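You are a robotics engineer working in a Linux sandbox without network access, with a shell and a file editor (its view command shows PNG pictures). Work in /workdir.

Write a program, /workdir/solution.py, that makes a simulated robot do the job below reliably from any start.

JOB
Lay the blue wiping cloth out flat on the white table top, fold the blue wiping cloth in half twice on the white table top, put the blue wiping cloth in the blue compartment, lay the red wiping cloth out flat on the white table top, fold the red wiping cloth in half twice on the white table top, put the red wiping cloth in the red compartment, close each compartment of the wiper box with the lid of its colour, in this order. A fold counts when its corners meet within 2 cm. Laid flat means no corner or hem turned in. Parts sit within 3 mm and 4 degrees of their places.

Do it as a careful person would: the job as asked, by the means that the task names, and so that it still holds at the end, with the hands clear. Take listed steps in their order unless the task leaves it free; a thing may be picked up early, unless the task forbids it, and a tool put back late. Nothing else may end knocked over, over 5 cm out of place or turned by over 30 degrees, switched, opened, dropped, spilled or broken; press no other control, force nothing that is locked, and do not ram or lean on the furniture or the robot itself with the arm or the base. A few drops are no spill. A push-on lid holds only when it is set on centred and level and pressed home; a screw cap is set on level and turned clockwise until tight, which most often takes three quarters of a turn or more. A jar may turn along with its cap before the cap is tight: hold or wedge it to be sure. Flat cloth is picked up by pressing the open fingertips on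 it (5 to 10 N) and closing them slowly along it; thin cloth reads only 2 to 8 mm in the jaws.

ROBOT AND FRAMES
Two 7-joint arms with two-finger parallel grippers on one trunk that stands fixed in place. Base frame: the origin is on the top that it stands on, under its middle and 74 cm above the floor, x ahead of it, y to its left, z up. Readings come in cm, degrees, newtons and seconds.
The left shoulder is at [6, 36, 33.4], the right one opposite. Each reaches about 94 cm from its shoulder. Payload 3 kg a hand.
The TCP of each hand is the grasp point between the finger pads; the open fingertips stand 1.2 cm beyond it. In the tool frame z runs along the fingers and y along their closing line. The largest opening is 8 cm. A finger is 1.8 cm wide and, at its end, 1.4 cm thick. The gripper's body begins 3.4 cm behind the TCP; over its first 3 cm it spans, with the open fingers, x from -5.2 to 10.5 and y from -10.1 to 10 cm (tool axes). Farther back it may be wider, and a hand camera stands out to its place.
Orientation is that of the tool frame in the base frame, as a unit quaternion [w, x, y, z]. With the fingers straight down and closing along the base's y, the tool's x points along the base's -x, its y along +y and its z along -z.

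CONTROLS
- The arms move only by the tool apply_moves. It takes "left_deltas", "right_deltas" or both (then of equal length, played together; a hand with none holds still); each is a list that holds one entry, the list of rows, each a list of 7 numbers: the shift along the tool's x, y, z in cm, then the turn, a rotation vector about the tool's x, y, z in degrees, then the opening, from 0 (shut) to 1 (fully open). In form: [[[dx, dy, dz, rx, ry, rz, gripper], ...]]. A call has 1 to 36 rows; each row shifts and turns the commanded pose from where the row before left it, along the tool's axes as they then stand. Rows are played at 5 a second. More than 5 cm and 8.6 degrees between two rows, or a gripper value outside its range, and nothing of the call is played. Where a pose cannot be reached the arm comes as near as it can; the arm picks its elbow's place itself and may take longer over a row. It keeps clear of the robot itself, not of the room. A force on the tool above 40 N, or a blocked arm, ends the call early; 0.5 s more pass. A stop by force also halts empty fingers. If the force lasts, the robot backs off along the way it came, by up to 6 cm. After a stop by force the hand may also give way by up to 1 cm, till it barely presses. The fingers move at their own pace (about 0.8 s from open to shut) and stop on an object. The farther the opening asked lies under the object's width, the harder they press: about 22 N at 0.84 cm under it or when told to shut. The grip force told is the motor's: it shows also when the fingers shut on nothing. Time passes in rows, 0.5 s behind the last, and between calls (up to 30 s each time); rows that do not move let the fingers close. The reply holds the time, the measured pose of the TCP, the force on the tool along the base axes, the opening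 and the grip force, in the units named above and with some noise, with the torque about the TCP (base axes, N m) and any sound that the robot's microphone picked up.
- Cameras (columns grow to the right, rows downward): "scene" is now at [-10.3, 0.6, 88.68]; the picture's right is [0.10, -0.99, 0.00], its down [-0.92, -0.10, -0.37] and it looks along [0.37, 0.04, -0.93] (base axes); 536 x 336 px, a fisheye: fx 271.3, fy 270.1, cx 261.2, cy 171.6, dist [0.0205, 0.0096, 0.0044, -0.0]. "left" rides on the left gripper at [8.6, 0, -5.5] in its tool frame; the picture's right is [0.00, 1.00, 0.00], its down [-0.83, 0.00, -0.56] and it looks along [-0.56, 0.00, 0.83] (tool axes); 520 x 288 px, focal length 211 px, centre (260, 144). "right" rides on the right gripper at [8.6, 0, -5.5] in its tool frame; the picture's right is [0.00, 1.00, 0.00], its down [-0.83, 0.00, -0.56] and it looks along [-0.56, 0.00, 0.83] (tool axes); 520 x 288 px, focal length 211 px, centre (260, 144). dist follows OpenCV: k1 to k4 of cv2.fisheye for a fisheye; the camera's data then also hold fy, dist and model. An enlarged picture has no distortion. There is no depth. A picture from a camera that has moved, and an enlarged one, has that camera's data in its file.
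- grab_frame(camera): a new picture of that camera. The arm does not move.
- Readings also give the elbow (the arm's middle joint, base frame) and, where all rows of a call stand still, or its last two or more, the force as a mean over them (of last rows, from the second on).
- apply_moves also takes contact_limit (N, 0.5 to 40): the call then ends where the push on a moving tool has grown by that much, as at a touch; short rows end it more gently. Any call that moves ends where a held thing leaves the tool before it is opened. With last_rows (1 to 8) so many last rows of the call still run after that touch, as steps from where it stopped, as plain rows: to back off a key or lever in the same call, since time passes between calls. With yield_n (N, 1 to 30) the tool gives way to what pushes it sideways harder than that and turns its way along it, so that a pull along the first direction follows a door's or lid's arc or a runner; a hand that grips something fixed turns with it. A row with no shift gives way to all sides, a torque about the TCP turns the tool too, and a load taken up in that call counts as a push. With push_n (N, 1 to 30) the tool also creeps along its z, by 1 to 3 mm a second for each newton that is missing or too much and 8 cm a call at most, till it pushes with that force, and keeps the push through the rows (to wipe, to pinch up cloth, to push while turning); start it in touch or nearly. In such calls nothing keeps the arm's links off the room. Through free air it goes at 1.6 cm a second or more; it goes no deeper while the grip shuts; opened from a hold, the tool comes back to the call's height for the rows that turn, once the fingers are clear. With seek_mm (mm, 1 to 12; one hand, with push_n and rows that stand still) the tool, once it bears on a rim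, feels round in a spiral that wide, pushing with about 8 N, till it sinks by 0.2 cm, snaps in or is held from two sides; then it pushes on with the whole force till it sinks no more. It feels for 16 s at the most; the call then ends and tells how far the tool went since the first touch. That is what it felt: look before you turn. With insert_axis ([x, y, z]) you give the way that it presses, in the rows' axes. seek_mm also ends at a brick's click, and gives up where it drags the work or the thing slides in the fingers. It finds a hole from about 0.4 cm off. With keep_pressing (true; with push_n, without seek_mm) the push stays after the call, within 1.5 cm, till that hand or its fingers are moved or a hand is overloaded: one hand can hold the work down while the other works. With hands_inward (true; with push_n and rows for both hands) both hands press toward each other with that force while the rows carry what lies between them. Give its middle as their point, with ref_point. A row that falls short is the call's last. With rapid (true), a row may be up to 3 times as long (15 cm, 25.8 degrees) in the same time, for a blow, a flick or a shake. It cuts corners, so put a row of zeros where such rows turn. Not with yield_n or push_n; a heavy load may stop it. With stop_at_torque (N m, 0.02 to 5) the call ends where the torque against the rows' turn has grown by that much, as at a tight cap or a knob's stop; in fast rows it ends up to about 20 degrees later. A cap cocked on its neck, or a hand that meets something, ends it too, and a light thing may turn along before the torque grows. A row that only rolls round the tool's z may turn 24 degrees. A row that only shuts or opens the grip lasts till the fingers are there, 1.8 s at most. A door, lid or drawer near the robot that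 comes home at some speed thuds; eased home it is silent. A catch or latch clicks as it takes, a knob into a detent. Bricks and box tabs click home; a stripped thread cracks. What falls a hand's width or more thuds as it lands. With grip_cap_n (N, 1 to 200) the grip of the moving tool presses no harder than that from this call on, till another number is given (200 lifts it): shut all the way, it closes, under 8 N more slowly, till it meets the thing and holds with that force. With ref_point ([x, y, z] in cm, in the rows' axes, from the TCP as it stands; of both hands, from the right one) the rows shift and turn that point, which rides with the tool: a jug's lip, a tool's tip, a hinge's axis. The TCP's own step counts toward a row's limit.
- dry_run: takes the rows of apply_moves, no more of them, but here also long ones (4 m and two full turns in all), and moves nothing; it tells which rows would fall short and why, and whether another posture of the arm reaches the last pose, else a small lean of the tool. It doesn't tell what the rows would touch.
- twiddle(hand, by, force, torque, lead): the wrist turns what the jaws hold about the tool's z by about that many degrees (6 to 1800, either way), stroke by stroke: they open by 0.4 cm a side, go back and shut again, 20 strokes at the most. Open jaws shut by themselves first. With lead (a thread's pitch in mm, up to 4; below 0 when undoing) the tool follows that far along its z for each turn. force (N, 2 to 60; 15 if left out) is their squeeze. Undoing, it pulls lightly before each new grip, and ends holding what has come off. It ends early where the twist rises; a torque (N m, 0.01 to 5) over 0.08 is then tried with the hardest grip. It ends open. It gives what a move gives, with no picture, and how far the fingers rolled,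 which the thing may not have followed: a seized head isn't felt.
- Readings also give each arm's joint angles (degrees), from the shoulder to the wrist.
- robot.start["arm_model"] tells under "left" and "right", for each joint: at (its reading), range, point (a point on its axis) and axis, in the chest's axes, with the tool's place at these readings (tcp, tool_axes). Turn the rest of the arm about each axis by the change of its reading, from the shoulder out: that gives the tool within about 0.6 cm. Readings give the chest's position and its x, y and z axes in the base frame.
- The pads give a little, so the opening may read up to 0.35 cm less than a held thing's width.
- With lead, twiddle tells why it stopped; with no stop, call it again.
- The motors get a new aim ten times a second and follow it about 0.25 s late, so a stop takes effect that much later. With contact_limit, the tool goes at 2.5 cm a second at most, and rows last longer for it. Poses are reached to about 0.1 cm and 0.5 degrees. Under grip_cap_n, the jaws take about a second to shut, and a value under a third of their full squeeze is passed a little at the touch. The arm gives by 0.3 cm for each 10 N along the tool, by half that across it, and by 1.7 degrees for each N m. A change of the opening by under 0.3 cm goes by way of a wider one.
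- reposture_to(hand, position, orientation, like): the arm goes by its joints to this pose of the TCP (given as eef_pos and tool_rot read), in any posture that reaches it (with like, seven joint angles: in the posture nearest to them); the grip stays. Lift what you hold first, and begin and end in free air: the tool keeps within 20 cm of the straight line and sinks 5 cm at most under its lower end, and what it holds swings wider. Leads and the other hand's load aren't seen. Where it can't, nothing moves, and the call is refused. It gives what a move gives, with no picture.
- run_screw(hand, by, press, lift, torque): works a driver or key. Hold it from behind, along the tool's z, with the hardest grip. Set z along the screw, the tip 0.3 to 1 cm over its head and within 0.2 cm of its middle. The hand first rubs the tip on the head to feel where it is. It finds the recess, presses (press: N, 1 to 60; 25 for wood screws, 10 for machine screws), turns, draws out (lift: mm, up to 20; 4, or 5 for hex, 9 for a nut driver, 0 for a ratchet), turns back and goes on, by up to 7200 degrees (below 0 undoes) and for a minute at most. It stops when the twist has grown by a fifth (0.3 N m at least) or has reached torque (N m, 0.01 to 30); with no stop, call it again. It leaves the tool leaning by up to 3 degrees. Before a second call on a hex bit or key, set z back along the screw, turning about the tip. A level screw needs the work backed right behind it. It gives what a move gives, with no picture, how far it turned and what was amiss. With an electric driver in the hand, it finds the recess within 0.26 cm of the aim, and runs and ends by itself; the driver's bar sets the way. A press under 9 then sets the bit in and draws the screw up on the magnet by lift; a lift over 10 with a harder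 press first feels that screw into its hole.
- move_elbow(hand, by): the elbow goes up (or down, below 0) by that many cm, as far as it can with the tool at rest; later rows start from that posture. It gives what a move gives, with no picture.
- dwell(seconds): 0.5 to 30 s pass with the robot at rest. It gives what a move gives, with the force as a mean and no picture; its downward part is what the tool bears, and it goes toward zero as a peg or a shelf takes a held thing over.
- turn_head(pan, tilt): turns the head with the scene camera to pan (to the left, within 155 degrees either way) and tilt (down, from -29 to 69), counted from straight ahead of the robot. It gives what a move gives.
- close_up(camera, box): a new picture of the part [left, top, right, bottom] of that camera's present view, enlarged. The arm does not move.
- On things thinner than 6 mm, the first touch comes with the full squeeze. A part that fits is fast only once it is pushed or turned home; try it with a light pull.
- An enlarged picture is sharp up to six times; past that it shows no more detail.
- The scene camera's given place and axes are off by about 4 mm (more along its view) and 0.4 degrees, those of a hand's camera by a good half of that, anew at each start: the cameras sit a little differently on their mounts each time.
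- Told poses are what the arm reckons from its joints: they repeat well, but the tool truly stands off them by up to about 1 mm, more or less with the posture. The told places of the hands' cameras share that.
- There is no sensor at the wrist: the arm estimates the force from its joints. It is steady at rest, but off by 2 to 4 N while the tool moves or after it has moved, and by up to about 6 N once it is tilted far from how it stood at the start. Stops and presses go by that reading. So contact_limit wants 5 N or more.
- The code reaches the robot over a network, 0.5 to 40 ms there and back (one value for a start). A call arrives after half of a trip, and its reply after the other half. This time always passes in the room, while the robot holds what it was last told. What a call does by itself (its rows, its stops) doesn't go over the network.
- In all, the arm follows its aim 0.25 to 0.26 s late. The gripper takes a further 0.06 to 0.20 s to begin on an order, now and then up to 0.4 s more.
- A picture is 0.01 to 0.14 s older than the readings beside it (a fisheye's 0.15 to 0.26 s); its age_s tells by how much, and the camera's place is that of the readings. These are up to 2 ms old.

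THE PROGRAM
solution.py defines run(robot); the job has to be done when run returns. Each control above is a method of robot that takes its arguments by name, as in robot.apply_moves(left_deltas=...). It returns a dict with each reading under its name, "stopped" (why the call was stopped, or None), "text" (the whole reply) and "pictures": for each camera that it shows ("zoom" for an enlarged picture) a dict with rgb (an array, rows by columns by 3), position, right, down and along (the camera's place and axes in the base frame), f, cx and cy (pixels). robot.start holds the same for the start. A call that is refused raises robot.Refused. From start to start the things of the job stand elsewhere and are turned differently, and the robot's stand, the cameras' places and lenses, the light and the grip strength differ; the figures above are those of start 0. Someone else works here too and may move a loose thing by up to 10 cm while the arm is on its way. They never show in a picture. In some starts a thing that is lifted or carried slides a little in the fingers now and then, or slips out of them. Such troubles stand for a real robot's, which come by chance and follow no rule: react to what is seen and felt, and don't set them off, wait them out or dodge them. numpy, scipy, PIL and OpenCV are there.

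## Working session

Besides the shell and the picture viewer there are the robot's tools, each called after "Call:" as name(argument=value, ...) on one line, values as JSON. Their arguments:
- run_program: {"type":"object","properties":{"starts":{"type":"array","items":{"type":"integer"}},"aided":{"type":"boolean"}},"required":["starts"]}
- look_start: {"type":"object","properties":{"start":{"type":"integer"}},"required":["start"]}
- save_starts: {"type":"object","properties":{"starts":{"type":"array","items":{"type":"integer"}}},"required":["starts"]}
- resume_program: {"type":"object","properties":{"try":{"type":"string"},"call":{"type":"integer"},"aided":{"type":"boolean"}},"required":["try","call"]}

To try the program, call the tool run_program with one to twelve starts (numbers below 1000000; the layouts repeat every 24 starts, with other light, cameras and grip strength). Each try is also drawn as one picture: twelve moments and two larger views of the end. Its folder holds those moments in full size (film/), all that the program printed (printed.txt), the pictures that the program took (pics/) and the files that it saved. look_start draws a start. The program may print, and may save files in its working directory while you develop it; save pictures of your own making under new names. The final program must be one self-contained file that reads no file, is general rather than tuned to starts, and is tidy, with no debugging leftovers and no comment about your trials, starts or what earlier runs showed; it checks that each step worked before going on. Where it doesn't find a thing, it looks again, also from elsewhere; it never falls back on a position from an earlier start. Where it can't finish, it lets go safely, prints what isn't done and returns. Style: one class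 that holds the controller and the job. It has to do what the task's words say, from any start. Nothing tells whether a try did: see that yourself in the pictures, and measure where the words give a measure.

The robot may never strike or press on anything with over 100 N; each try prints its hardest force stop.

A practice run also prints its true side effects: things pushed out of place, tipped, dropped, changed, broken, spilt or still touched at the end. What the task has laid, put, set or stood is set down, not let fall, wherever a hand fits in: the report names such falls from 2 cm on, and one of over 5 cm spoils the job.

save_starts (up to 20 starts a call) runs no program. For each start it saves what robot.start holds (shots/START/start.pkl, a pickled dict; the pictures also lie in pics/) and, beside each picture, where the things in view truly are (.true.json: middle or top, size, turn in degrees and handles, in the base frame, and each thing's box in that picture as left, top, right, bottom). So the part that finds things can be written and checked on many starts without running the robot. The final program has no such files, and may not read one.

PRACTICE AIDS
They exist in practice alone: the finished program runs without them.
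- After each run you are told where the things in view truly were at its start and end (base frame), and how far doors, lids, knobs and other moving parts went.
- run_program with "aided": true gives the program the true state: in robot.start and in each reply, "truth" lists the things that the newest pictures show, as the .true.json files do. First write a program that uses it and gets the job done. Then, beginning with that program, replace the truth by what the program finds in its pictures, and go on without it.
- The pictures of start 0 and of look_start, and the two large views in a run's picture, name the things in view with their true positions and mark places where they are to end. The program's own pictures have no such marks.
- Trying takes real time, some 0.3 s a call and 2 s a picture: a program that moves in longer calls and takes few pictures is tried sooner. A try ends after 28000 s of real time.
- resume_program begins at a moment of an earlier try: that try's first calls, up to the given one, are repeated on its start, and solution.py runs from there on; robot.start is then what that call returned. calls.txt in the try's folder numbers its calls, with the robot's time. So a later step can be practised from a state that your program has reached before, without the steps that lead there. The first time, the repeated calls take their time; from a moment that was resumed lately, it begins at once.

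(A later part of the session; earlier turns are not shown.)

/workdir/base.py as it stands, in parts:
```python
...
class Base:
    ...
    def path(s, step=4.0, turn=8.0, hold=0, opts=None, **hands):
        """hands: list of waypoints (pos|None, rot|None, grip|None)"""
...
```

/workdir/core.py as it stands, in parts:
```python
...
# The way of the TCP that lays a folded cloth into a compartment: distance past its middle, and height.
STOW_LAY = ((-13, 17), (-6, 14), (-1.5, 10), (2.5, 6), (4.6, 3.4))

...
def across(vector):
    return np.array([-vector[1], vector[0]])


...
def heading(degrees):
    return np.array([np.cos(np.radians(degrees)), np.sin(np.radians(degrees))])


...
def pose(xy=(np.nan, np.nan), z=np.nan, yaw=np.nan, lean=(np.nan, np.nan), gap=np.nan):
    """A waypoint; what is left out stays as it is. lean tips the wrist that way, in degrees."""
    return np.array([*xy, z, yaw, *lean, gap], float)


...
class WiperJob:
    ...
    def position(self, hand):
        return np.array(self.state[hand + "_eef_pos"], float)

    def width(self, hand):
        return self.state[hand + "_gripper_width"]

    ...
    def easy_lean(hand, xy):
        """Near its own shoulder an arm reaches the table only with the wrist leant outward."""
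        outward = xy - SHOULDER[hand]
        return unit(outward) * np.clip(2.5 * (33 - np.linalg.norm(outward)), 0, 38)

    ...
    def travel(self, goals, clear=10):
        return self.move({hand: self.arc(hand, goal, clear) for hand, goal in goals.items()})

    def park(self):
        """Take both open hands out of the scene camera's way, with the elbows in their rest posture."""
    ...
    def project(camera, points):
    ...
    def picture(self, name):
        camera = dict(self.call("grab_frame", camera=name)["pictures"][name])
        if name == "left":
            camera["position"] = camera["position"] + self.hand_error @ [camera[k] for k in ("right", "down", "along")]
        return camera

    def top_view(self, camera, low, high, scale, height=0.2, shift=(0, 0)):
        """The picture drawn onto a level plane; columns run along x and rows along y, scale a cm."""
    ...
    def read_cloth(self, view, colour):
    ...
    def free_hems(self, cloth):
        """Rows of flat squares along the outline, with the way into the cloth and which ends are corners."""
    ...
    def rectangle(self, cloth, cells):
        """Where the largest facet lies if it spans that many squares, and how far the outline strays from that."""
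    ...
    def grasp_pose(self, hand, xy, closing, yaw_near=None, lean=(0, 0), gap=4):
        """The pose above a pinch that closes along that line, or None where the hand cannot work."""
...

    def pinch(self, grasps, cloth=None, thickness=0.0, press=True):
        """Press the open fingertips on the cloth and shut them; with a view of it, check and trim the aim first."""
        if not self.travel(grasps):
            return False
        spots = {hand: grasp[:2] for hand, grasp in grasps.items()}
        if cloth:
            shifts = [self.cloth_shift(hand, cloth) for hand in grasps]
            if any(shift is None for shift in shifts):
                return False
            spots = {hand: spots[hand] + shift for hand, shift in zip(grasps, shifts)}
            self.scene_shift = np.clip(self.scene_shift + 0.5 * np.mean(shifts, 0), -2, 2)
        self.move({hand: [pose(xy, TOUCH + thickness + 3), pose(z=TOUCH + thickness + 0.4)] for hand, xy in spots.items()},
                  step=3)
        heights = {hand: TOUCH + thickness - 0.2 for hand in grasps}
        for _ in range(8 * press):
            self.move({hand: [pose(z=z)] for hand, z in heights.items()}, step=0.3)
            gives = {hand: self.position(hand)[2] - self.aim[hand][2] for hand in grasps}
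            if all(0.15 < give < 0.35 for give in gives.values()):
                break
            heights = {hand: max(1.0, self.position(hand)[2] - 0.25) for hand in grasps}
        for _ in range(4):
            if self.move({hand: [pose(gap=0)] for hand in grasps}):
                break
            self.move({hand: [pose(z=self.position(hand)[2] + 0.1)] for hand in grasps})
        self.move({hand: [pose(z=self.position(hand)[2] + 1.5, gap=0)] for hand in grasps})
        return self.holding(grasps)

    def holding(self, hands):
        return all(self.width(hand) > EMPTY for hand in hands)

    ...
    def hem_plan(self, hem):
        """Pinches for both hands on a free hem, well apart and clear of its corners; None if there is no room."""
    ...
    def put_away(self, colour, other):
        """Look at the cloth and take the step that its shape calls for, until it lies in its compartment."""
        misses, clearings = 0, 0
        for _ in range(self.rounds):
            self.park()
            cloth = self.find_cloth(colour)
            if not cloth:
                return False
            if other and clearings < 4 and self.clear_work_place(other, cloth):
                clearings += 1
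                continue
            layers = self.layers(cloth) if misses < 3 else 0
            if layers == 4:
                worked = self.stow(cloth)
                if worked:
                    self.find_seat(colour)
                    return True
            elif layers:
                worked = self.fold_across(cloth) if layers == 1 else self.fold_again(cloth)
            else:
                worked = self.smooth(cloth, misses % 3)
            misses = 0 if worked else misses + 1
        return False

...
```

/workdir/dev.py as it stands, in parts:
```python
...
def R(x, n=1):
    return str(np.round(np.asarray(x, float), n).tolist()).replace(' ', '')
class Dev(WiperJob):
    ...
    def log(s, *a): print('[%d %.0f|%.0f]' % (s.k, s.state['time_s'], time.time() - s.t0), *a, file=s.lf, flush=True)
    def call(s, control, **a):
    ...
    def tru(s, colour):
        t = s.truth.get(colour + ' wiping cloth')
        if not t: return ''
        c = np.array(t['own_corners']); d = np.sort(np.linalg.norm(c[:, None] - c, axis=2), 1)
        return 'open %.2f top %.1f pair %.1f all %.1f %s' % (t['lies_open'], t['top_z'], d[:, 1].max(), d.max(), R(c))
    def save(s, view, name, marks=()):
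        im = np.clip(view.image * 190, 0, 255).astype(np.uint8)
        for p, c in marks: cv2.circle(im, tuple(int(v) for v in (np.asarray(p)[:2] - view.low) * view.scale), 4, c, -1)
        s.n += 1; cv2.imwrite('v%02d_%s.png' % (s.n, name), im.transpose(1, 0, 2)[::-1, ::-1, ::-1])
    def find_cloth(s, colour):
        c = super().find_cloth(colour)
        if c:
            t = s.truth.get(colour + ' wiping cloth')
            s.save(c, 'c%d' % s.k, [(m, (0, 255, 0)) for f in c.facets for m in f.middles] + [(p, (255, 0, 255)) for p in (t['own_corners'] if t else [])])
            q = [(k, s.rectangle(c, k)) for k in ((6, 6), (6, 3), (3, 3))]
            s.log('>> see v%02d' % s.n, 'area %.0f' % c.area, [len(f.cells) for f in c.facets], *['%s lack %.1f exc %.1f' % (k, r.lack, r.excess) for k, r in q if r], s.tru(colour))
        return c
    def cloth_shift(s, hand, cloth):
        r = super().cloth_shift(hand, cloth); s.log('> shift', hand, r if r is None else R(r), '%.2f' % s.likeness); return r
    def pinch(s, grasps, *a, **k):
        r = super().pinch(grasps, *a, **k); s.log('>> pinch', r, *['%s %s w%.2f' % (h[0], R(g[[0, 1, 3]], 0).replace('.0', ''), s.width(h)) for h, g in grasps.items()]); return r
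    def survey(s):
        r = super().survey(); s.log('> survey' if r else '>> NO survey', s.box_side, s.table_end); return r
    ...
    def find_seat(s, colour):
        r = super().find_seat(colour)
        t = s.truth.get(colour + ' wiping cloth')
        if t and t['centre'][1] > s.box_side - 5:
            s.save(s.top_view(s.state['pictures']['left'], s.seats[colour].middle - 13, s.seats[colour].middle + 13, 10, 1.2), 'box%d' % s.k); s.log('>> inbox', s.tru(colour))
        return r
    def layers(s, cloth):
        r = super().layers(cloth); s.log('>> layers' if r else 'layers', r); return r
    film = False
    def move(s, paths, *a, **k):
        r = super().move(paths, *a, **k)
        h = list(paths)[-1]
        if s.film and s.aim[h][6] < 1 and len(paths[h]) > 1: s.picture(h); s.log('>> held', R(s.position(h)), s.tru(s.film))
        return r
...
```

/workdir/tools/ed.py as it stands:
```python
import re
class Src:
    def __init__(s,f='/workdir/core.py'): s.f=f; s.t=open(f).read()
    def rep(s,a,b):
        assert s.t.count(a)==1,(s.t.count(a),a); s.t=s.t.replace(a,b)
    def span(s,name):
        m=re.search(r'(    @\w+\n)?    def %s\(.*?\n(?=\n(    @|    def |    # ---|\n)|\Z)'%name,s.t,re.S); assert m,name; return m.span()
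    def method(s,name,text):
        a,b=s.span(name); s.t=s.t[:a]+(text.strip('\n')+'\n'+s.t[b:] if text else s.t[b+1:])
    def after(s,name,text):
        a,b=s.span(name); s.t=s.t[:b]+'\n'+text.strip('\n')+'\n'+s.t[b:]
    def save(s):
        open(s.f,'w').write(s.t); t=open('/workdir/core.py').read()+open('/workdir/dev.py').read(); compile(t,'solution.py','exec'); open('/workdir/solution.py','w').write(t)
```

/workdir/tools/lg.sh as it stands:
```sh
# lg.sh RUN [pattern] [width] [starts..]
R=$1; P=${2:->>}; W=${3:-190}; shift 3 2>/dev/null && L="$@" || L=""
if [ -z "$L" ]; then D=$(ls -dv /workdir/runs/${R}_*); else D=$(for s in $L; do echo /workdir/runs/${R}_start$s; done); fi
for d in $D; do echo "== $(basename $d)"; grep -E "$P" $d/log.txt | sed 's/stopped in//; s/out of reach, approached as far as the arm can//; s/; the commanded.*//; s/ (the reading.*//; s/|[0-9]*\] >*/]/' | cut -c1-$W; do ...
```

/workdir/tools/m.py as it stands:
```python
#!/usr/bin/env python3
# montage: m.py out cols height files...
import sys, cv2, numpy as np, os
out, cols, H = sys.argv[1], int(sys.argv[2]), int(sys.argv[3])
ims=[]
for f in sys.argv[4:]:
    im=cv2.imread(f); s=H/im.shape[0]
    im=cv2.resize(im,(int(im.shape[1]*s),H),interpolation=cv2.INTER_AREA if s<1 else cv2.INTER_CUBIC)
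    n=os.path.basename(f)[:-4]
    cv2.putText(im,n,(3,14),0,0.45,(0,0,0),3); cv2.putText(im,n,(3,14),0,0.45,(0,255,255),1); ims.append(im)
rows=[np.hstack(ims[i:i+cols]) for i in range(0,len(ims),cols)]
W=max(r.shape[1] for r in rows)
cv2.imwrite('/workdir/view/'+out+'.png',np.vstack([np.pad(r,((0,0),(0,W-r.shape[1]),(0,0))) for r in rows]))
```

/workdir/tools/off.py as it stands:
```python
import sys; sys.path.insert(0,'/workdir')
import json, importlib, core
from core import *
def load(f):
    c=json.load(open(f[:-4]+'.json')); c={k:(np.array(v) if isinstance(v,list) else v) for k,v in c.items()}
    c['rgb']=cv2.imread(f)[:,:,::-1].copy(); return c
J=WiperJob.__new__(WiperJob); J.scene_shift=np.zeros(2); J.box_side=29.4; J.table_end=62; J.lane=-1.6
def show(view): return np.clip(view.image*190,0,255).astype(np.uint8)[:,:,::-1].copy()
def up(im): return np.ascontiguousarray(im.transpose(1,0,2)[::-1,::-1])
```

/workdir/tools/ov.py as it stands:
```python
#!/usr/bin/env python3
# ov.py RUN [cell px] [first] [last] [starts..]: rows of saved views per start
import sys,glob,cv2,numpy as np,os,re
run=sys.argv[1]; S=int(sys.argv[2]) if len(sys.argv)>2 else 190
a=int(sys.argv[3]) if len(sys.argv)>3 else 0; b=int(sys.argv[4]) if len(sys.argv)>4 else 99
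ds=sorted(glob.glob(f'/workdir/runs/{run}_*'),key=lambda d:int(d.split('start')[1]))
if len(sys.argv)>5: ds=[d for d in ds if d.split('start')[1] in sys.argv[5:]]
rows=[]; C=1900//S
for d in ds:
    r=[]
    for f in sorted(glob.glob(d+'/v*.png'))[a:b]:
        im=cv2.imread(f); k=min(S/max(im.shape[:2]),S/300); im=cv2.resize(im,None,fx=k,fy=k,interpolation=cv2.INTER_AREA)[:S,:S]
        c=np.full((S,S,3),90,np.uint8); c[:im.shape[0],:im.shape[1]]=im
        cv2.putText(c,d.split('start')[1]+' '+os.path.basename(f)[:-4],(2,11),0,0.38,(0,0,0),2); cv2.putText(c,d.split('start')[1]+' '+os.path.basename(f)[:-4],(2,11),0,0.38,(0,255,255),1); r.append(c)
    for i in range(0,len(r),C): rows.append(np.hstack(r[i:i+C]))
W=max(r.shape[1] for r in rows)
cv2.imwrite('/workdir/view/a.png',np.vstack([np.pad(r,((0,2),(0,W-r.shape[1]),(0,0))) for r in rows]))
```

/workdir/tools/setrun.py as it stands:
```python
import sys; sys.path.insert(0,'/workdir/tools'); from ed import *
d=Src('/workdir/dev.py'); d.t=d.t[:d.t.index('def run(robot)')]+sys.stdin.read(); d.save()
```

View /workdir/view/a.png

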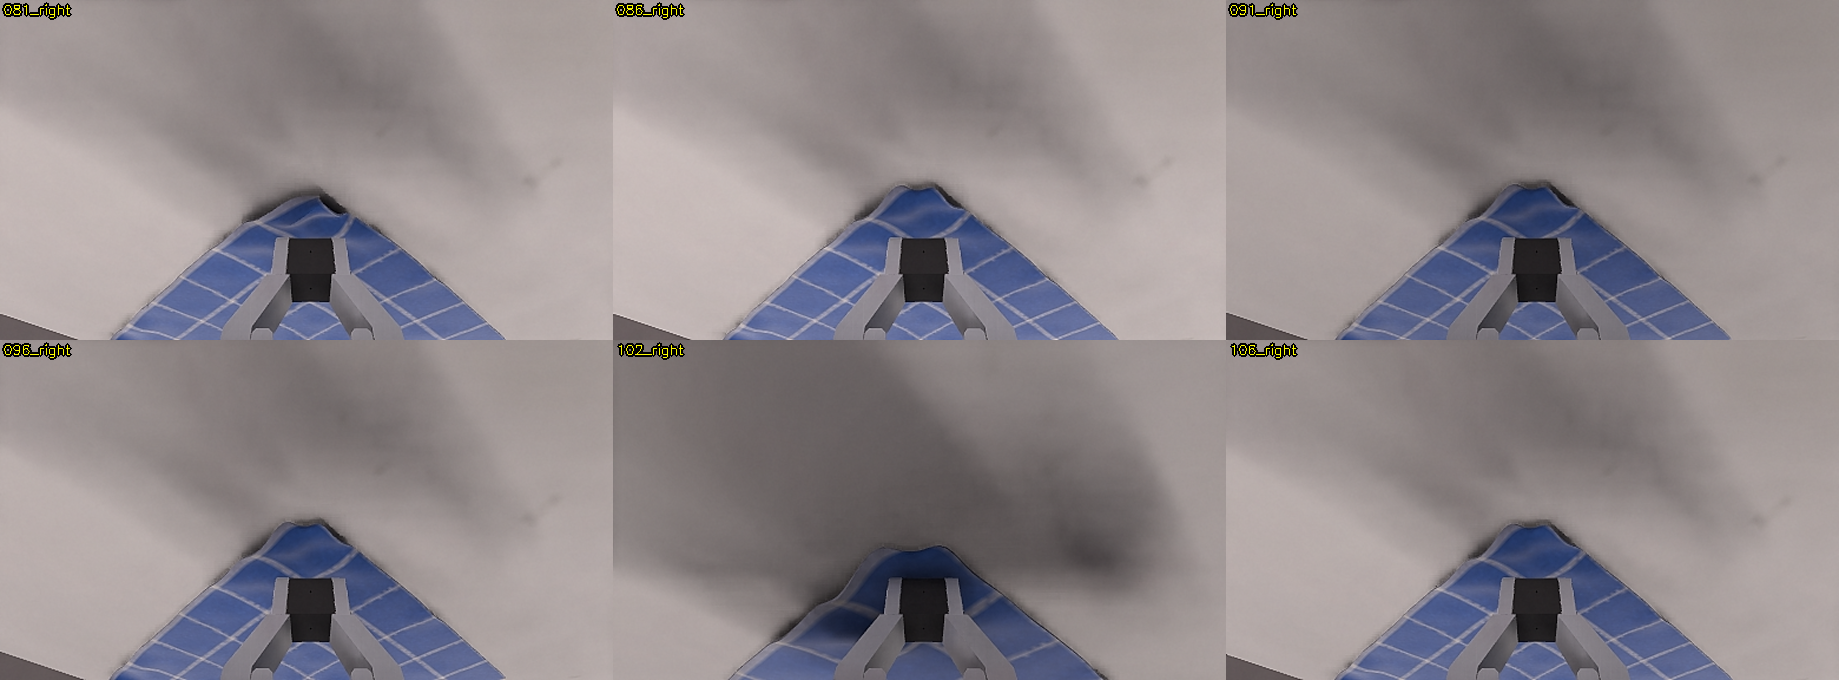

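```bash
cd /workdir && bash tools/lg.sh 026 . 150 7 | grep -E '^\[(8[5-9]|9[0-9]) '; cat >> tools/off.py <<'E'
import glob
def cloth_at(run,n,colour='blue'):
    """n-th close-up (1-based) of a run"""
    f=sorted(glob.glob(f'/workdir/runs/{run}/pics/*_zoom.png'),key=lambda f:int(f.split('/')[-1].split('_')[0]))[n-1]
    return J.read_cloth(J.top_view(load(f),(15,-35),(66,27),10),colour)
E
python3 - <<'E'
import sys; sys.path.insert(0,'tools')
from off import *
for run,n in (('026_start5',10),('026_start8',6),('026_start3',12),('026_start13',8)):
    c=cloth_at(run,n); print(run)
    for h in J.free_hems(c):
        p=J.hem_plan(h)
        if len(h.row)>2: print(len(h.row),np.round(h.row[0]),np.round(h.row[-1]),h.corners,p and round(p.worth,1))
E
python3 tools/ov.py 026 170 8 30 4 7 18
```

```text
[85 170]app l [52.01,39.72,21.11] F [2.0,1.0,-3.0] w 7.98 q [-12,15,9,116,-4,84,-1]
[86 170] seat [48.28,39.06,-0.17,18.38] wiper box [38.5,39.0,2.5] yaw 90.0 tilt 0
[87 174]app l [53.41,-1.61,10.03] F [0.0,0.0,0.0] w 4.18 q [14,32,25,114,-22,38,-32]
[88 174] shift left [-0.1,0.0] 0.94
[89 175]app l [53.37,-1.59,2.23] F [-0.0,-1.0,1.0] w 4.18 q [17,42,20,112,-27,31,-29]
[90 177]app l [53.37,-1.62,1.61] F [-0.0,1.0,1.0] w 4.18 q [18,42,20,111,-27,31,-28]
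[91 178]app l [53.34,-1.7,1.51] F [1.0,2.0,6.0] w 4.14 q [18,42,20,111,-27,31,-28]
[92 178]app l [53.37,-1.71,1.5] F [-1.0,3.0,8.0] w 4.18 q [18,43,20,111,-27,31,-29]
[93 180]app l [53.37,-1.76,1.53] F [2.0,1.0,8.0] w 0.87 q [18,42,20,111,-27,31,-28]
[94 180]app l [53.28,-1.67,3.0] F [1.0,2.0,-2.0] w 0.84 q [17,40,21,112,-26,32,-29]
[94 180] pinch True l [53,-2,-85] w0.84
[95 185]app l [48.15,15.17,18.99] F [0.0,-0.0,-1.0] w 0.23 q [7,0,19,142,0,38,26]
[96 189]app l [48.32,43.74,3.44] F [0.0,-1.0,1.0] w 0.23 q [-12,20,2,149,-2,11,-9]
[97 192]app l [48.24,44.76,12.03] F [2.0,1.0,-1.0] w 3.0 q [-14,5,3,151,-0,24,-12]
[98 194]app l [52.2,39.13,21.09] F [0.0,-1.0,-2.0] w 8.02 q [-9,15,6,116,-3,83,-1]
[99 194] seat None wiper box [38.5,39.0,2.5] yaw 90.0 tilt 0
026_start5
3 [32. -3.] [34.  6.] [np.True_, np.False_] None
6 [57. -5.] [32. -3.] [np.True_, np.True_] None
3 [57. -5.] [58.  5.] [np.True_, np.False_] 17.8
026_start8
6 [33.  8.] [58.  8.] [np.True_, np.True_] None
4 [34. -7.] [33.  8.] [np.False_, np.True_] 23.7
3 [ 44. -12.] [ 54. -11.] [np.False_, np.False_] None
4 [59. -7.] [58.  8.] [np.False_, np.True_] 23.6
026_start3
5 [56.  8.] [37.  9.] [np.True_, np.False_] None
5 [ 31. -15.] [31.  5.] [np.True_, np.False_] 29.6
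6 [ 55. -16.] [ 31. -15.] [np.True_, np.True_] 38.8
6 [ 55. -16.] [56.  8.] [np.True_, np.True_] 39.2
026_start13
6 [57. 11.] [32. 14.] [np.True_, np.True_] 38.9
5 [31. -6.] [32. 14.] [np.False_, np.True_] 30.0
5 [ 55. -13.] [ 35. -12.] [np.True_, np.False_] None
6 [ 55. -13.] [57. 11.] [np.True_, np.True_] 39.4
```

View /workdir/view/a.png

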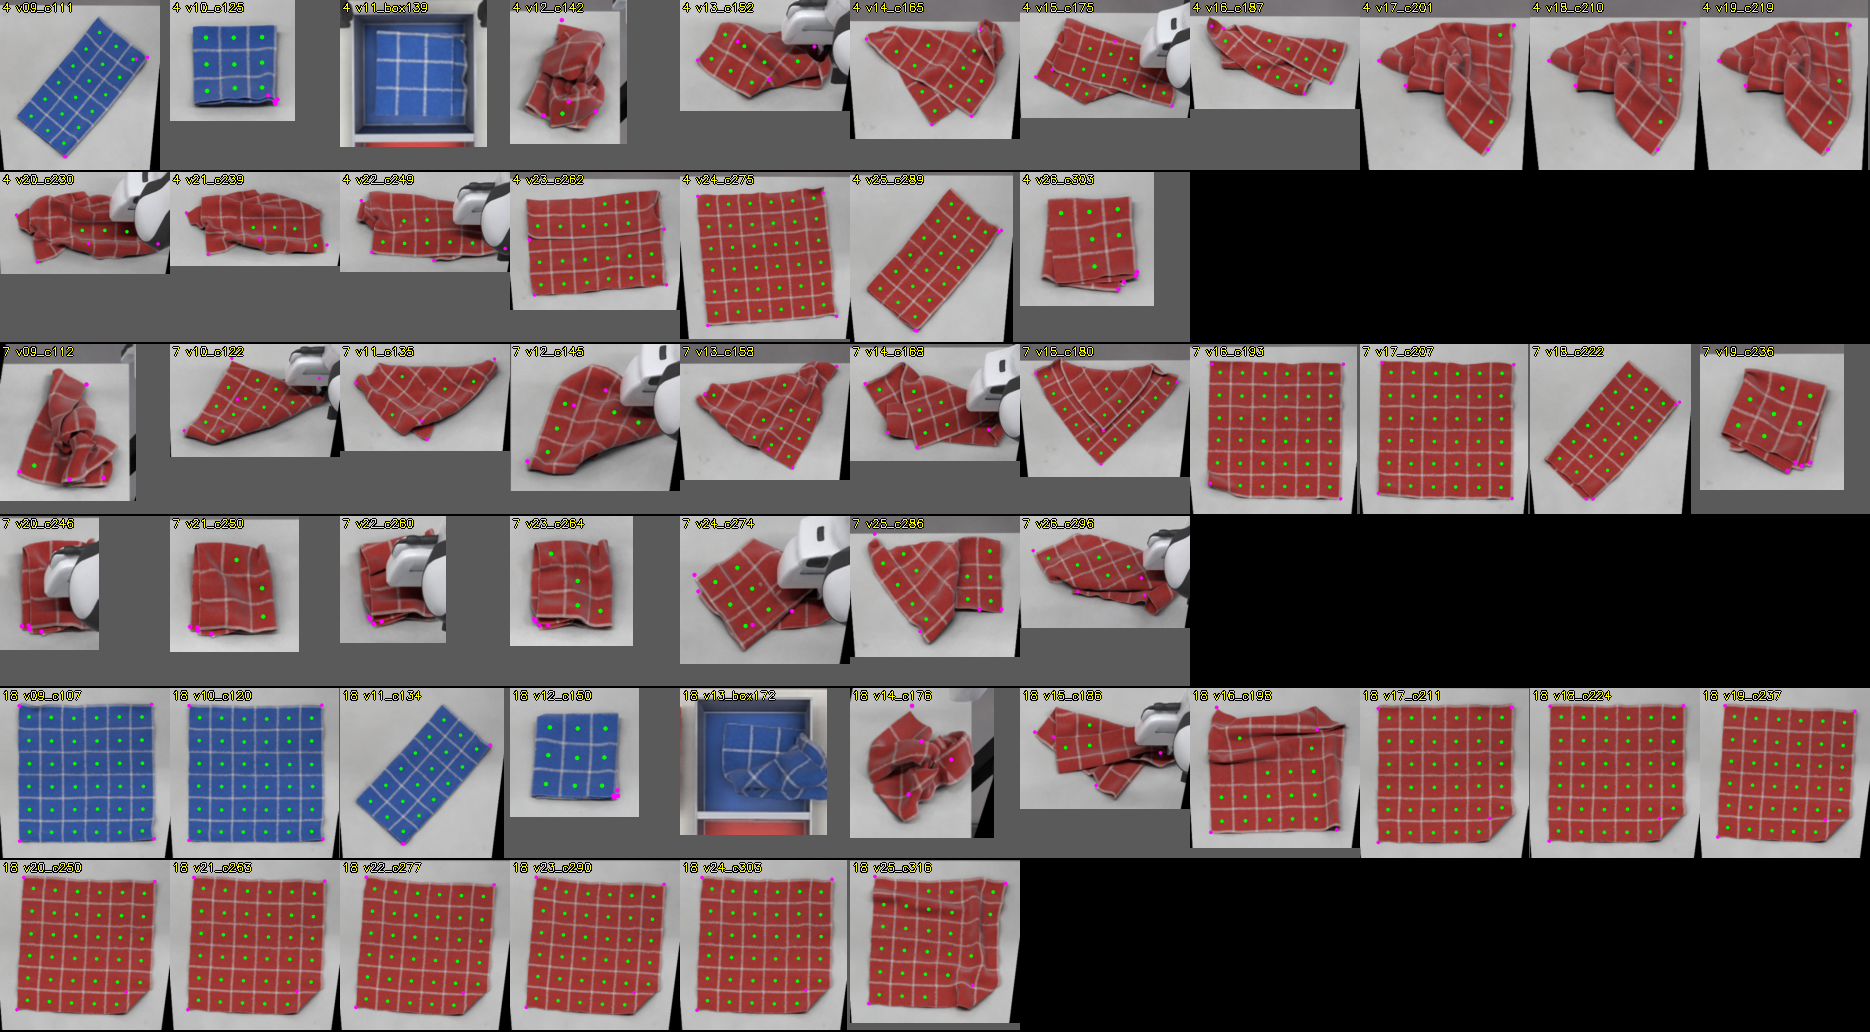

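```bash
cd /workdir && f(){ bash tools/lg.sh $1 'app|shift' 150 $2 | awk -v a=$3 -v b=$4 '{n=substr($1,2)+0; if(n>=a&&n<=b) print}' | sed 's/ q .*//; s/\.0//g; s/app //' | paste - - ; echo; }; f 026 4 113 122; f 026 4 291 300; f 026 7 72 81; f 026 7 224 233; f 026 18 136 147; f 026 18 155 162; f 026 4 130 137; grep -E "app l" runs/024_start0/log.txt | tail -10 | sed 's/ q .*//'; bash tools/lg.sh 026 'see v(18|19|25|26)' 200 4 7
```

```text
[113 207] shift right [0,0] 0.99	[114 207] shift left [0,-0.2] 0.91
[115 208]r [38.34,-6.38,1.99] F [0,1,-0] w 7	[115 208]l [45.97,2.86,1.74] F [0,-0,1] w 7
[116 209]r [38.38,-6.41,1.65] F [-1,0,7] w 7	[116 209]l [468,2.9,1.61] F [-0,2,10] w 7
[117 215]r [38.42,-6.39,1.67] F [0,-1,7] w 0.8	[117 215]l [46.14,2.82,1.6] F [-2,-2,10] w 0.6
[118 216]r [38.28,-6.41,3.12] F [0,3,-2] w 0.79	[118 216]l [45.94,2.94,2.84] F [1,-1,-2] w 0.6
[119 219]r [30.56,-8.46,16.98] F [0,2,0] w 0.77	[119 219]l [30.33,3.56,16.75] F [1,-0,2] w 0.52
[120 222]r [52.54,-8.47,2.98] F [-0,2,1] w 0.77	[120 222]l [52.4,3.54,2.73] F [-1,0,0] w 0.5
[121 224]r [59.58,-8.34,2.76] F [-2,1,-1] w 3.17	[121 224]l [59.38,3.44,2.49] F [0,-1,0] w 3.22
[122 229]r [52.95,-44.1,16.88] F [-0,2,0] w 3.97	[122 229]l [47,61.9,16.98] F [1,0,0] w 42

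[291 536] shift right [-0.2,0] 0.99	[292 536] shift left [-0.7,-0.6] 0.79
[293 537]r [38,-4.96,1.9] F [-1,1,0] w 6.98	[293 537]l [45.85,42,1.76] F [1,2,2] w 6.97
[294 538]r [383,-4.91,1.63] F [-2,1,5] w 6.98	[294 538]l [45.84,41,1.6] F [-0,2,12] w 6.97
[295 541]r [388,-4.87,1.68] F [-2,1,7] w 0.79	[295 541]l [45.95,3.97,1.6] F [0,-1,9] w 0.4
[296 542]r [38,-4.94,39] F [-0,2,-2] w 0.62	[296 542]l [45.73,43,2.78] F [-1,-0,-2] w 0.4
[297 544]r [30.42,-8.27,17] F [2,1,-1] w 0.4	[297 544]l [30.66,3.19,16.65] F [2,-0,0] w 0.4
[298 548]r [52.4,-8.17,2.93] F [-2,1,3] w 0.4	[298 548]l [52.68,3.21,2.79] F [-1,1,0] w 0.38
[299 550]r [59.41,-86,2.74] F [-1,1,-1] w 3.2	[299 550]l [59.73,3.18,2.5] F [-0,1,-0] w 3.19
[300 554]r [52.94,-445,16.89] F [-0,1,0] w 42	[300 554]l [46.86,61.96,16.98] F [2,0,1] w 42

[72 141] shift right [0.1,-0.2] 0.99	[73 141] shift left [0.2,-0.2] 0.91
[74 142]r [36.82,-5.96,1.78] F [2,0,-2] w 73	[74 142]l [454,3.48,1.99] F [0,1,1] w 6.95
[75 144]r [36.89,-5.93,1.66] F [2,1,2] w 73	[75 144]l [457,3.52,1.58] F [-1,0,5] w 6.95
[76 149]r [36.96,-5.92,1.64] F [1,0,8] w 0.46	[76 149]l [45.13,3.44,1.57] F [2,-1,4] w 0.38
[77 150]r [36.82,-6,2.97] F [0,2,-2] w 0.42	[77 150]l [44.97,3.51,34] F [-0,1,-1] w 0.38
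[78 154]r [29.46,-8.31,16.85] F [0,1,-1] w 0.42	[78 154]l [29.4,43,16.93] F [1,1,-1] w 0.38
[79 157]r [51.48,-8.25,2.88] F [1,2,-0] w 0.42	[79 157]l [51.39,3.99,2.94] F [1,1,-1] w 0.38
[80 159]r [58.46,-8.23,2.6] F [0,0,-2] w 3.19	[80 159]l [58.46,3.94,2.67] F [2,-0,-0] w 3.15
[81 164]r [532,-449,16.87] F [1,-1,-1] w 43	[81 164]l [471,621,175] F [0,-0,-1] w 3.95

[224 418] shift right [0,0] 0.99	[225 418] shift left [-0.6,-0.8] 0.87
[226 420]r [372,-5.1,24] F [2,-1,0] w 6.95	[226 420]l [44.41,3.57,1.91] F [1,1,-1] w 6.95
[227 421]r [36.98,-57,1.63] F [1,-1,5] w 6.95	[227 421]l [44.41,3.52,1.57] F [-1,2,8] w 6.99
[228 426]r [37,-55,1.67] F [2,1,5] w 0.46	[228 426]l [44.47,3.48,1.62] F [1,-1,8] w 16
[229 428]r [371,-57,3.25] F [3,2,-1] w 0.42	[229 428]l [44.41,3.58,38] F [-2,-0,-0] w 0.91
[230 431]r [29.52,-8.29,173] F [1,1,-2] w 0.42	[230 431]l [29.56,2.87,16.9] F [-0,-2,-2] w 0.38
[231 435]r [51.46,-8.33,3] F [0,2,-0] w 0.42	[231 435]l [51.52,2.84,2.91] F [0,-0,-2] w 0.38
[232 436]r [58.56,-8.29,2.76] F [1,2,-1] w 3.23	[232 436]l [58.5,2.79,2.64] F [-0,1,-1] w 3.19
[233 441]r [52.97,-443,177] F [0,0,-1] w 3.91	[233 441]l [478,621,172] F [2,1,0] w 3.99

[136 256] shift right [0.1,-0.1] 0.99	[137 256] shift left [0.1,0.1] 0.92
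[138 257]r [36.71,-9.57,1.91] F [-1,-1,0] w 6.98	[138 257]l [45.22,-0.34,1.98] F [-0,-1,2] w 74
[139 258]r [36.75,-9.59,1.64] F [-0,-2,7] w 6.98	[139 258]l [45.32,-0.35,1.67] F [-1,-2,7] w 74
[140 263]r [36.77,-9.59,1.64] F [-2,-1,8] w 0.47	[140 263]l [45.29,-0.38,1.69] F [1,0,2] w 0.42
[141 264]r [36.81,-9.51,1.72] F [-0,0,-1] w 6.98	[141 264]l [45.29,-0.39,1.76] F [-0,1,2] w 6.97
[142 270]r [36.82,-9.52,1.76] F [-0,0,-1] w 0.46	[142 270]l [45.29,-0.4,1.78] F [-0,0,1] w 0.42
[143 271]r [36.79,-9.53,3.24] F [-1,-1,-1] w 0.46	[143 271]l [45.23,-0.36,3.24] F [1,0,-0] w 0.42
[144 274]r [29.23,-13.27,16.98] F [0,-1,0] w 0.46	[144 274]l [29.26,-0.96,16.9] F [-1,-1,1] w 0.41
[145 278]r [51.2,-13.21,2.99] F [-3,-2,-0] w 0.46	[145 278]l [51.21,-12,2.88] F [-1,-1,1] w 0.41
[146 280]r [58.24,-13.16,2.72] F [-1,-0,-0] w 3.16	[146 280]l [58.26,-1.1,2.59] F [-2,1,0] w 3.22
[147 285]r [52.97,-43.92,16.99] F [-1,-2,-0] w 4.9	[147 285]l [46.96,61.97,16.96] F [-1,-1,1] w 44

[155 296]l [53.22,-73,2.21] F [-0,-2,0] w 4.2	[156 297]l [53.14,-71,1.68] F [-0,-1,3] w 4.2
[157 298]l [53.18,-74,1.64] F [-1,0,6] w 4.21	[158 299]l [53.29,-7.11,1.69] F [0,-0,6] w 0.2
[159 300]l [53.11,-6.99,3.12] F [-1,-0,-1] w 0.2	[160 305]l [48.13,9.88,18.87] F [-1,-1,1] w 0.2
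[161 309]l [48.28,38.52,3.26] F [-1,-2,2] w 0.2	[162 311]l [48.21,39.47,11.87] F [1,-1,-0] w 3

[130 241]l [54.61,-2.11,1.89] F [2,-0,0] w 4.2	[131 242]l [54.62,-2.21,1.61] F [-0,1,6] w 4.22
[132 242]l [54.63,-2.21,1.58] F [-0,0,10] w 4.22	[133 244]l [54.64,-2.25,1.6] F [-1,0,10] w 0.38
[134 244]l [54.61,-27,2.74] F [1,-0,-1] w 0.36	[135 249]l [48.33,14.9,18.8] F [-0,-2,-2] w 0.35
[136 253]l [48.22,43.55,3.32] F [3,-1,0] w 0.36	[137 256]l [48.16,44.49,11.9] F [2,0,-1] w 2.95

[18 202|28] app l [52.49,-2.25,2.03] F [0.0,0.0,2.0] w 4.59
[19 203|31] app l [52.52,-2.25,1.61] F [0.0,-0.0,4.0] w 4.59
[20 204|33] app l [52.55,-2.28,1.56] F [-0.0,1.0,7.0] w 4.59
[21 206|40] app l [52.6,-2.32,1.56] F [-1.0,0.0,6.0] w 0.68
[22 206|42] app l [52.52,-2.19,2.9] F [0.0,-0.0,0.0] w 0.68
[24 211|59] app l [48.09,15.0,18.84] F [1.0,-1.0,2.0] w 0.65
[26 214|72] app l [48.2,38.98,9.97] F [1.0,-0.0,2.0] w 0.65
[28 216|78] app l [48.34,44.77,2.98] F [1.0,-2.0,2.0] w 0.65
[30 219|87] app l [48.16,44.72,20.01] F [1.0,-0.0,-1.0] w 2.94
[31 221|88] app l [51.89,38.84,20.05] F [-1.0,3.0,-1.0] w 8.0
== 026_start4
[210 386] see v18 area 391 [3, 1] open 0.49 top 4.9 pair 24.6 all 27.6 [[35.7,-3.8,0.1],[48.2,12.4,0.1],[53.1,17.6,0.1],[60.5,-8.9,1.1]]
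[219 400] see v19 area 385 [1, 1, 1] open 0.48 top 4.9 pair 23.7 all 27.6 [[35.7,-3.8,0.1],[48.2,12.4,0.1],[53.1,17.6,0.1],[60.1,-8.1,1.2]]
[289 532] see v25 area 416 [18] (6, 3) lack 1.0 exc 0.3 open 0.51 top 1.8 pair 0.9 all 29.6 [[49.3,-15.5,0.5],[26.8,3.4,1.2],[27.0,3.9,1.1],[49.0,-14.8,0.1]]
[303 557] see v26 area 226 [6] (3, 3) lack 0.6 exc 1.7 open 0.28 top 1.9 pair 1.6 all 4.5 [[40.9,-8.3,0.1],[42.7,-10.6,0.7],[42.0,-10.4,1.1],[39.7,-7.3,0.6]]
== 026_start7
[222 414] see v18 area 429 [17] (6, 3) lack 0.9 exc 0.9 open 0.52 top 1.5 pair 1.5 all 30.6 [[47.8,-16.0,0.1],[25.8,3.7,0.1],[25.8,5.2,0.1],[47.3,-15.1,0.1]]
[236 443] see v19 area 224 [7] (3, 3) lack 2.2 exc 1.8 open 0.27 top 2.2 pair 1.9 all 4.2 [[41.7,-7.1,0.3],[41.7,-4.5,0.3],[40.4,-3.1,0.1],[41.1,-5.6,0.1]]
[286 537] see v25 area 367 [5, 5, 1] open 0.44 top 3.8 pair 22.0 all 30.1 [[61.0,9.0,0.1],[45.5,-12.4,0.3],[45.6,-16.9,0.1],[41.1,-0.3,0.1]]
[296 555] see v26 area 306 [4, 1] open 0.43 top 2.5 pair 13.7 all 26.8 [[51.3,3.0,0.1],[45.1,-21.1,1.6],[41.4,-21.9,1.7],[42.0,-7.0,0.1]]
```

```bash
cd /workdir && cat > tools/exp_pad.py <<'E'
def run(robot):
    s = Dev(robot); s.park(); s.survey(); s.scene_shift = np.array([0.0, 0.0]); c = s.find_cloth('blue'); pad = s.rectangle(c, (3, 3)); h = 'left'
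    way = max([*pad.axes, *-pad.axes], key=lambda a: a[0])
    P = PARAMS
    g = s.grasp_pose(h, pad.middle + (P['inner'] + P['gap'] / 2) * way, way, -90, gap=P['gap'])
    s.travel({h: g}); m = pad.middle + s.cloth_shift(h, c)
    s.travel({'right': pose(m + 5 * way - 20 * across(way), 6.5, 90, (0, -30), 8)})
    def look():
        cam = s.picture('right'); u = s.project(cam, np.r_[m + 3 * way - 3 * across(way), 2.5])
        z = s.call('close_up', camera='right', box=[int(u[0] - 110), int(u[1] - 50), int(u[0] + 90), int(u[1] + 45)])['pictures']['zoom']
        s.n += 1; cv2.imwrite('z%02d.png' % s.n, z['rgb'][:, :, ::-1]); s.log('>>', s.width(h), s.tru('blue'))
    L = P['lean']; low = lambda gap: 1.2 * np.cos(np.radians(L)) + (gap / 2 + 1.0) * np.sin(np.radians(abs(L))) + P['dz']
    s.move({h: [pose(m + (P['inner'] + P['gap'] / 2) * way, 6, lean=L * way)]}); look()
    s.move({h: [pose(z=low(P['gap']) + 0.5)]}, step=1.5); s.move({h: [pose(z=low(P['gap']))]}, step=0.3); look()
    for gap in (P['gap'] / 2, 0):
        s.move({h: [pose(m + (P['inner'] + gap / 2) * way, low(gap), gap=gap)]}, step=0.3); look()
    s.move({h: [pose(z=5)]}, step=1); look()
    s.move({h: [pose(z=9)]}, step=1); look()
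E
sed "s/PARAMS/dict(inner=5.0, gap=5, lean=15, dz=0.1)/" tools/exp_pad.py | python3 tools/setrun.py
```

```text
(no output)
```

Call:
resume_program(try="026_start18", call=150, aided=true)

```text
start 18: the program ran to its end; ended at 305 s after 26 calls; force stops 1, the hardest at 40 N; side effects: wiper blue is still touched; picture: runs/028_start18/film.png
truly, at the start (base frame, cm): blue wiping cloth middle [50.0, -21.9, 1.8], its own corners [[48.2, -23.4, 0.1], [42.3, -17.9, 3.0], [46.3, -26.2, 4.1], [59.8, -25.7, 0.1]], 23% lying open; white table top top [19.5, 6.0, 0.0], turned 90.0 degrees; blue compartment top [48.3, 34.0, 0.4], turned 90.0 degrees; red wiping cloth middle [27.4, -21.9, 1.5], its own corners [[26.3, -31.5, 0.1], [30.1, -24.1, 0.1], [35.2, -10.4, 0.1], [16.8, -22.9, 0.3]], 31% lying open; red compartment top [28.7, 34.0, 0.4], turned 90.0 degrees; blue lid middle [21.3, 57.2, 1.8], turned 71.0 degrees; red lid middle [48.8, 57.0, 1.8], turned 89.0 degrees; folded blue t-shirt middle [37.5, 104.2, 2.9], turned 91.0 degrees
truly, at the end (base frame, cm): blue wiping cloth middle [48.2, -6.8, 3.1], its own corners [[42.2, -13.7, 0.1], [43.3, -13.6, 0.1], [42.8, -13.0, 0.8], [42.1, -13.0, 0.3]], 19% lying open; white table top top [19.5, 6.0, 0.0], turned 90.0 degrees; blue compartment top [48.3, 34.0, 0.4], turned 90.0 degrees; red wiping cloth middle [46.5, -49.6, 1.9], its own corners [[47.8, -54.8, 0.1], [51.0, -49.6, 0.2], [57.3, -47.9, 0.1], [41.6, -47.3, 0.1]], 25% lying open; red compartment top [28.7, 34.0, 0.4], turned 90.0 degrees; red lid middle [48.8, 57.0, 1.8], turned 89.0 degrees; wiper box middle [38.5, 34.0, 2.5], turned 90.0 degrees
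```

```bash
cd /workdir; bash tools/lg.sh 028 '>>|app l' 150 | sed 's/ q .*//';  python3 tools/m.py a 3 300 runs/028*/z*.png
```

```text
== 028_start18
[1 289]app l [46.98,61.98,16.92] F [-1.0,-1.0,2.0] w 4.0
[4 289] see v01 area 208 [9] (3, 3) lack 0.7 exc 0.5 open 0.25 top 2.1 pair 1.0 all 1.5 [[39.6,-14.0,0.1],[40.6,-13.9,0.1],[39.6,-13.2,1.0],[39.4,-13.
[5 294]app l [53.33,-7.39,9.9] F [0.0,-0.0,2.0] w 5.0
[8 297]app l [54.19,-7.1,5.98] F [-0.0,-0.0,1.0] w 5.0
[10 297] 5.0 open 0.25 top 2.1 pair 1.0 all 1.5 [[39.6,-14.0,0.1],[40.6,-13.9,0.1],[39.6,-13.2,1.0],[39.4,-13.4,0.3]]
[11 298]app l [54.19,-6.98,2.62] F [0.0,-1.0,1.0] w 5.0
[12 299]app l [54.21,-6.97,2.25] F [-2.0,1.0,5.0] w 4.97
[14 299] 4.97 open 0.25 top 2.1 pair 1.0 all 1.5 [[39.6,-14.0,0.1],[40.6,-13.9,0.1],[39.6,-13.2,1.0],[39.4,-13.4,0.3]]
[15 301]app l [53.06,-6.93,1.91] F [1.0,1.0,5.0] w 2.46
[17 301] 2.46 open 0.25 top 2.1 pair 1.0 all 1.5 [[39.6,-14.0,0.1],[40.6,-13.9,0.1],[39.6,-13.2,1.0],[39.4,-13.4,0.3]]
[18 302]app l [51.83,-6.95,1.79] F [3.0,-2.0,9.0] w 0.71
[20 302] 0.71 open 0.24 top 3.4 pair 1.0 all 1.3 [[39.5,-14.4,0.1],[40.5,-14.3,0.1],[39.9,-13.8,1.0],[39.3,-13.9,0.3]]
[21 304]app l [51.64,-6.88,4.88] F [-1.0,-0.0,0.0] w 0.23
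[23 304] 0.23 open 0.23 top 5.6 pair 0.9 all 1.2 [[39.8,-14.2,0.1],[40.7,-14.1,0.1],[40.3,-13.5,0.9],[39.6,-13.6,0.4]]
[24 305]app l [51.68,-6.92,8.95] F [1.0,-1.0,-0.0] w 0.23
[26 305] 0.23 open 0.19 top 9.2 pair 1.0 all 1.4 [[42.2,-13.7,0.1],[43.3,-13.6,0.1],[42.8,-13.0,0.8],[42.1,-13.0,0.3]]
```

View /workdir/view/a.png

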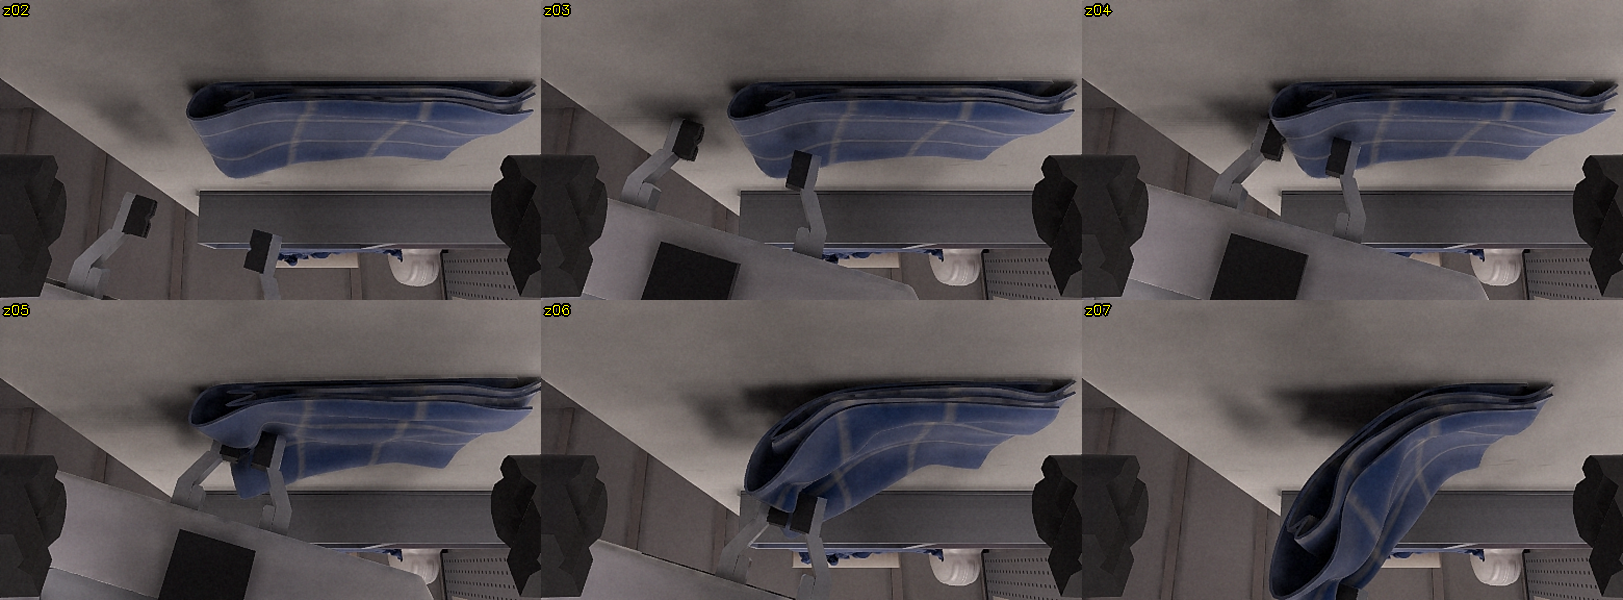

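```bash
cd /workdir && python3 - <<'E'
import sys; sys.path.insert(0,'tools')
from ed import *
s=Src()
s.rep("STOW_LAY = ((-13, 17), (-6, 14), (-1.5, 10), (2.5, 6), (4.6, 3.4))","STOW_LAY = ((-25, 5), (-18, 5), (-11.5, 10.5), (-7, 10.5), (-1, 8.5), (6, 5.8), (5.2, 3.2))")
s.rep("def pinch(self, grasps, cloth=None, thickness=0.0, press=True):","def pinch(self, grasps, cloth=None, thickness=0.0, press=True, draw=0):")
s.rep("if self.move({hand: [pose(gap=0)] for hand in grasps}):","if self.move({hand: [pose(spots[hand] + draw, gap=0)] for hand in grasps}, step=0.3):")
s.rep("self.move({hand: [pose(z=self.position(hand)[2] + 0.1)] for hand in grasps})","self.move({hand: [pose(z=self.position(hand)[2] + 0.1, gap=0)] for hand in grasps})")
s.method('stow','''
    def stow(self, cloth, colour):
        """Take the folded cloth by its spine and draw it, always borne from below, over the wall into its compartment."""
        seat = self.find_seat(colour)
        if not seat:
            return False
        pad = self.rectangle(cloth, (3, 3))
        spine = max(*pad.axes, *-pad.axes, key=lambda axis: axis[0])
        lean = np.linalg.norm(self.easy_lean("left", seat.middle))
        grasp = self.grasp_pose("left", pad.middle + 7.3 * spine, spine, -90, -lean * across(spine), gap=4.6)
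        if grasp is None or not self.pinch({"left": grasp}, cloth, 0.4 + lean / 100, draw=-2.3 * spine):
            return False
        way = across(heading(seat.angle))
        turn = [pose(pad.middle + 5.5 * heading(yaw + 90) + 8 * share * way, 5, yaw, lean * heading(yaw))
                for share, yaw in np.linspace((0, grasp[3]), (1, seat.angle), 5)]
        lay = [pose(seat.middle + ahead * way, z) for ahead, z in STOW_LAY]
        if not (self.move({"left": turn + lay[:2]}, step=2) and self.holding(["left"])):
            return False
        for k in range(2, 7): self.move({"left": [pose(), lay[k]]}, step=1.5)
        return self.move({"left": [pose(gap=2.5), pose(), pose(z=12)]}, step=1.5)
''')
s.rep("self.stow(cloth)","self.stow(cloth, colour)")
s.save()
d=Src('/workdir/dev.py')
d.rep("""s.picture(h); s.log('>> held', R(s.position(h)), s.tru(s.film))""","""s.snap(h)""")
d.rep("    film = False\n",'''    film = False
    def snap(s, h):
        u = s.project(s.scene, s.position(h) - [0, 4, 3]); z = s.call('close_up', camera='scene', box=[int(u[0] - 50), int(u[1] - 42), int(u[0] + 50), int(u[1] + 42)])['pictures']['zoom']
        s.n += 1; cv2.imwrite('z%02d.png' % s.n, z['rgb'][:, :, ::-1]); s.log('>> held', R(s.position(h)), s.width(h), s.tru(s.film))
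''')
d.save()
E
python3 tools/setrun.py <<'E'
def run(robot):
    s = Dev(robot); s.park(); s.survey(); s.film='blue'; c = s.find_cloth('blue'); s.stow(c, 'red'); s.find_seat('red')
E
```

```text
(no output)
```

Call:
resume_program(try="026_start18", call=150, aided=true)

```text
start 18: the program ran to its end; ended at 324 s after 28 calls; force stops 0; side effects: none; picture: runs/029_start18/film.png
truly, at the start (base frame, cm): blue wiping cloth middle [50.0, -21.9, 1.8], its own corners [[48.2, -23.4, 0.1], [42.3, -17.9, 3.0], [46.3, -26.2, 4.1], [59.8, -25.7, 0.1]], 23% lying open; white table top top [19.5, 6.0, 0.0], turned 90.0 degrees; blue compartment top [48.3, 34.0, 0.4], turned 90.0 degrees; red wiping cloth middle [27.4, -21.9, 1.5], its own corners [[26.3, -31.5, 0.1], [30.1, -24.1, 0.1], [35.2, -10.4, 0.1], [16.8, -22.9, 0.3]], 31% lying open; red compartment top [28.7, 34.0, 0.4], turned 90.0 degrees; blue lid middle [21.3, 57.2, 1.8], turned 71.0 degrees; red lid middle [48.8, 57.0, 1.8], turned 89.0 degrees; folded blue t-shirt middle [37.5, 104.2, 2.9], turned 91.0 degrees
truly, at the end (base frame, cm): blue wiping cloth middle [28.7, 33.6, 0.9], its own corners [[35.3, 25.9, 0.5], [35.6, 27.0, 0.5], [35.2, 26.8, 1.3], [34.7, 25.8, 0.8]], 26% lying open; white table top top [19.5, 6.0, 0.0], turned 90.0 degrees; blue compartment top [48.3, 34.0, 0.4], turned 90.0 degrees; red wiping cloth middle [46.5, -49.6, 1.9], its own corners [[47.8, -54.8, 0.1], [51.0, -49.6, 0.2], [57.3, -47.9, 0.1], [41.6, -47.3, 0.1]], 25% lying open; red compartment top [28.7, 34.0, 0.4], turned 90.0 degrees; blue lid middle [21.3, 57.2, 1.8], turned 71.0 degrees; red lid middle [48.8, 57.0, 1.8], turned 89.0 degrees; wiper box middle [38.5, 34.0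, 2.5], turned 90.0 degrees
```

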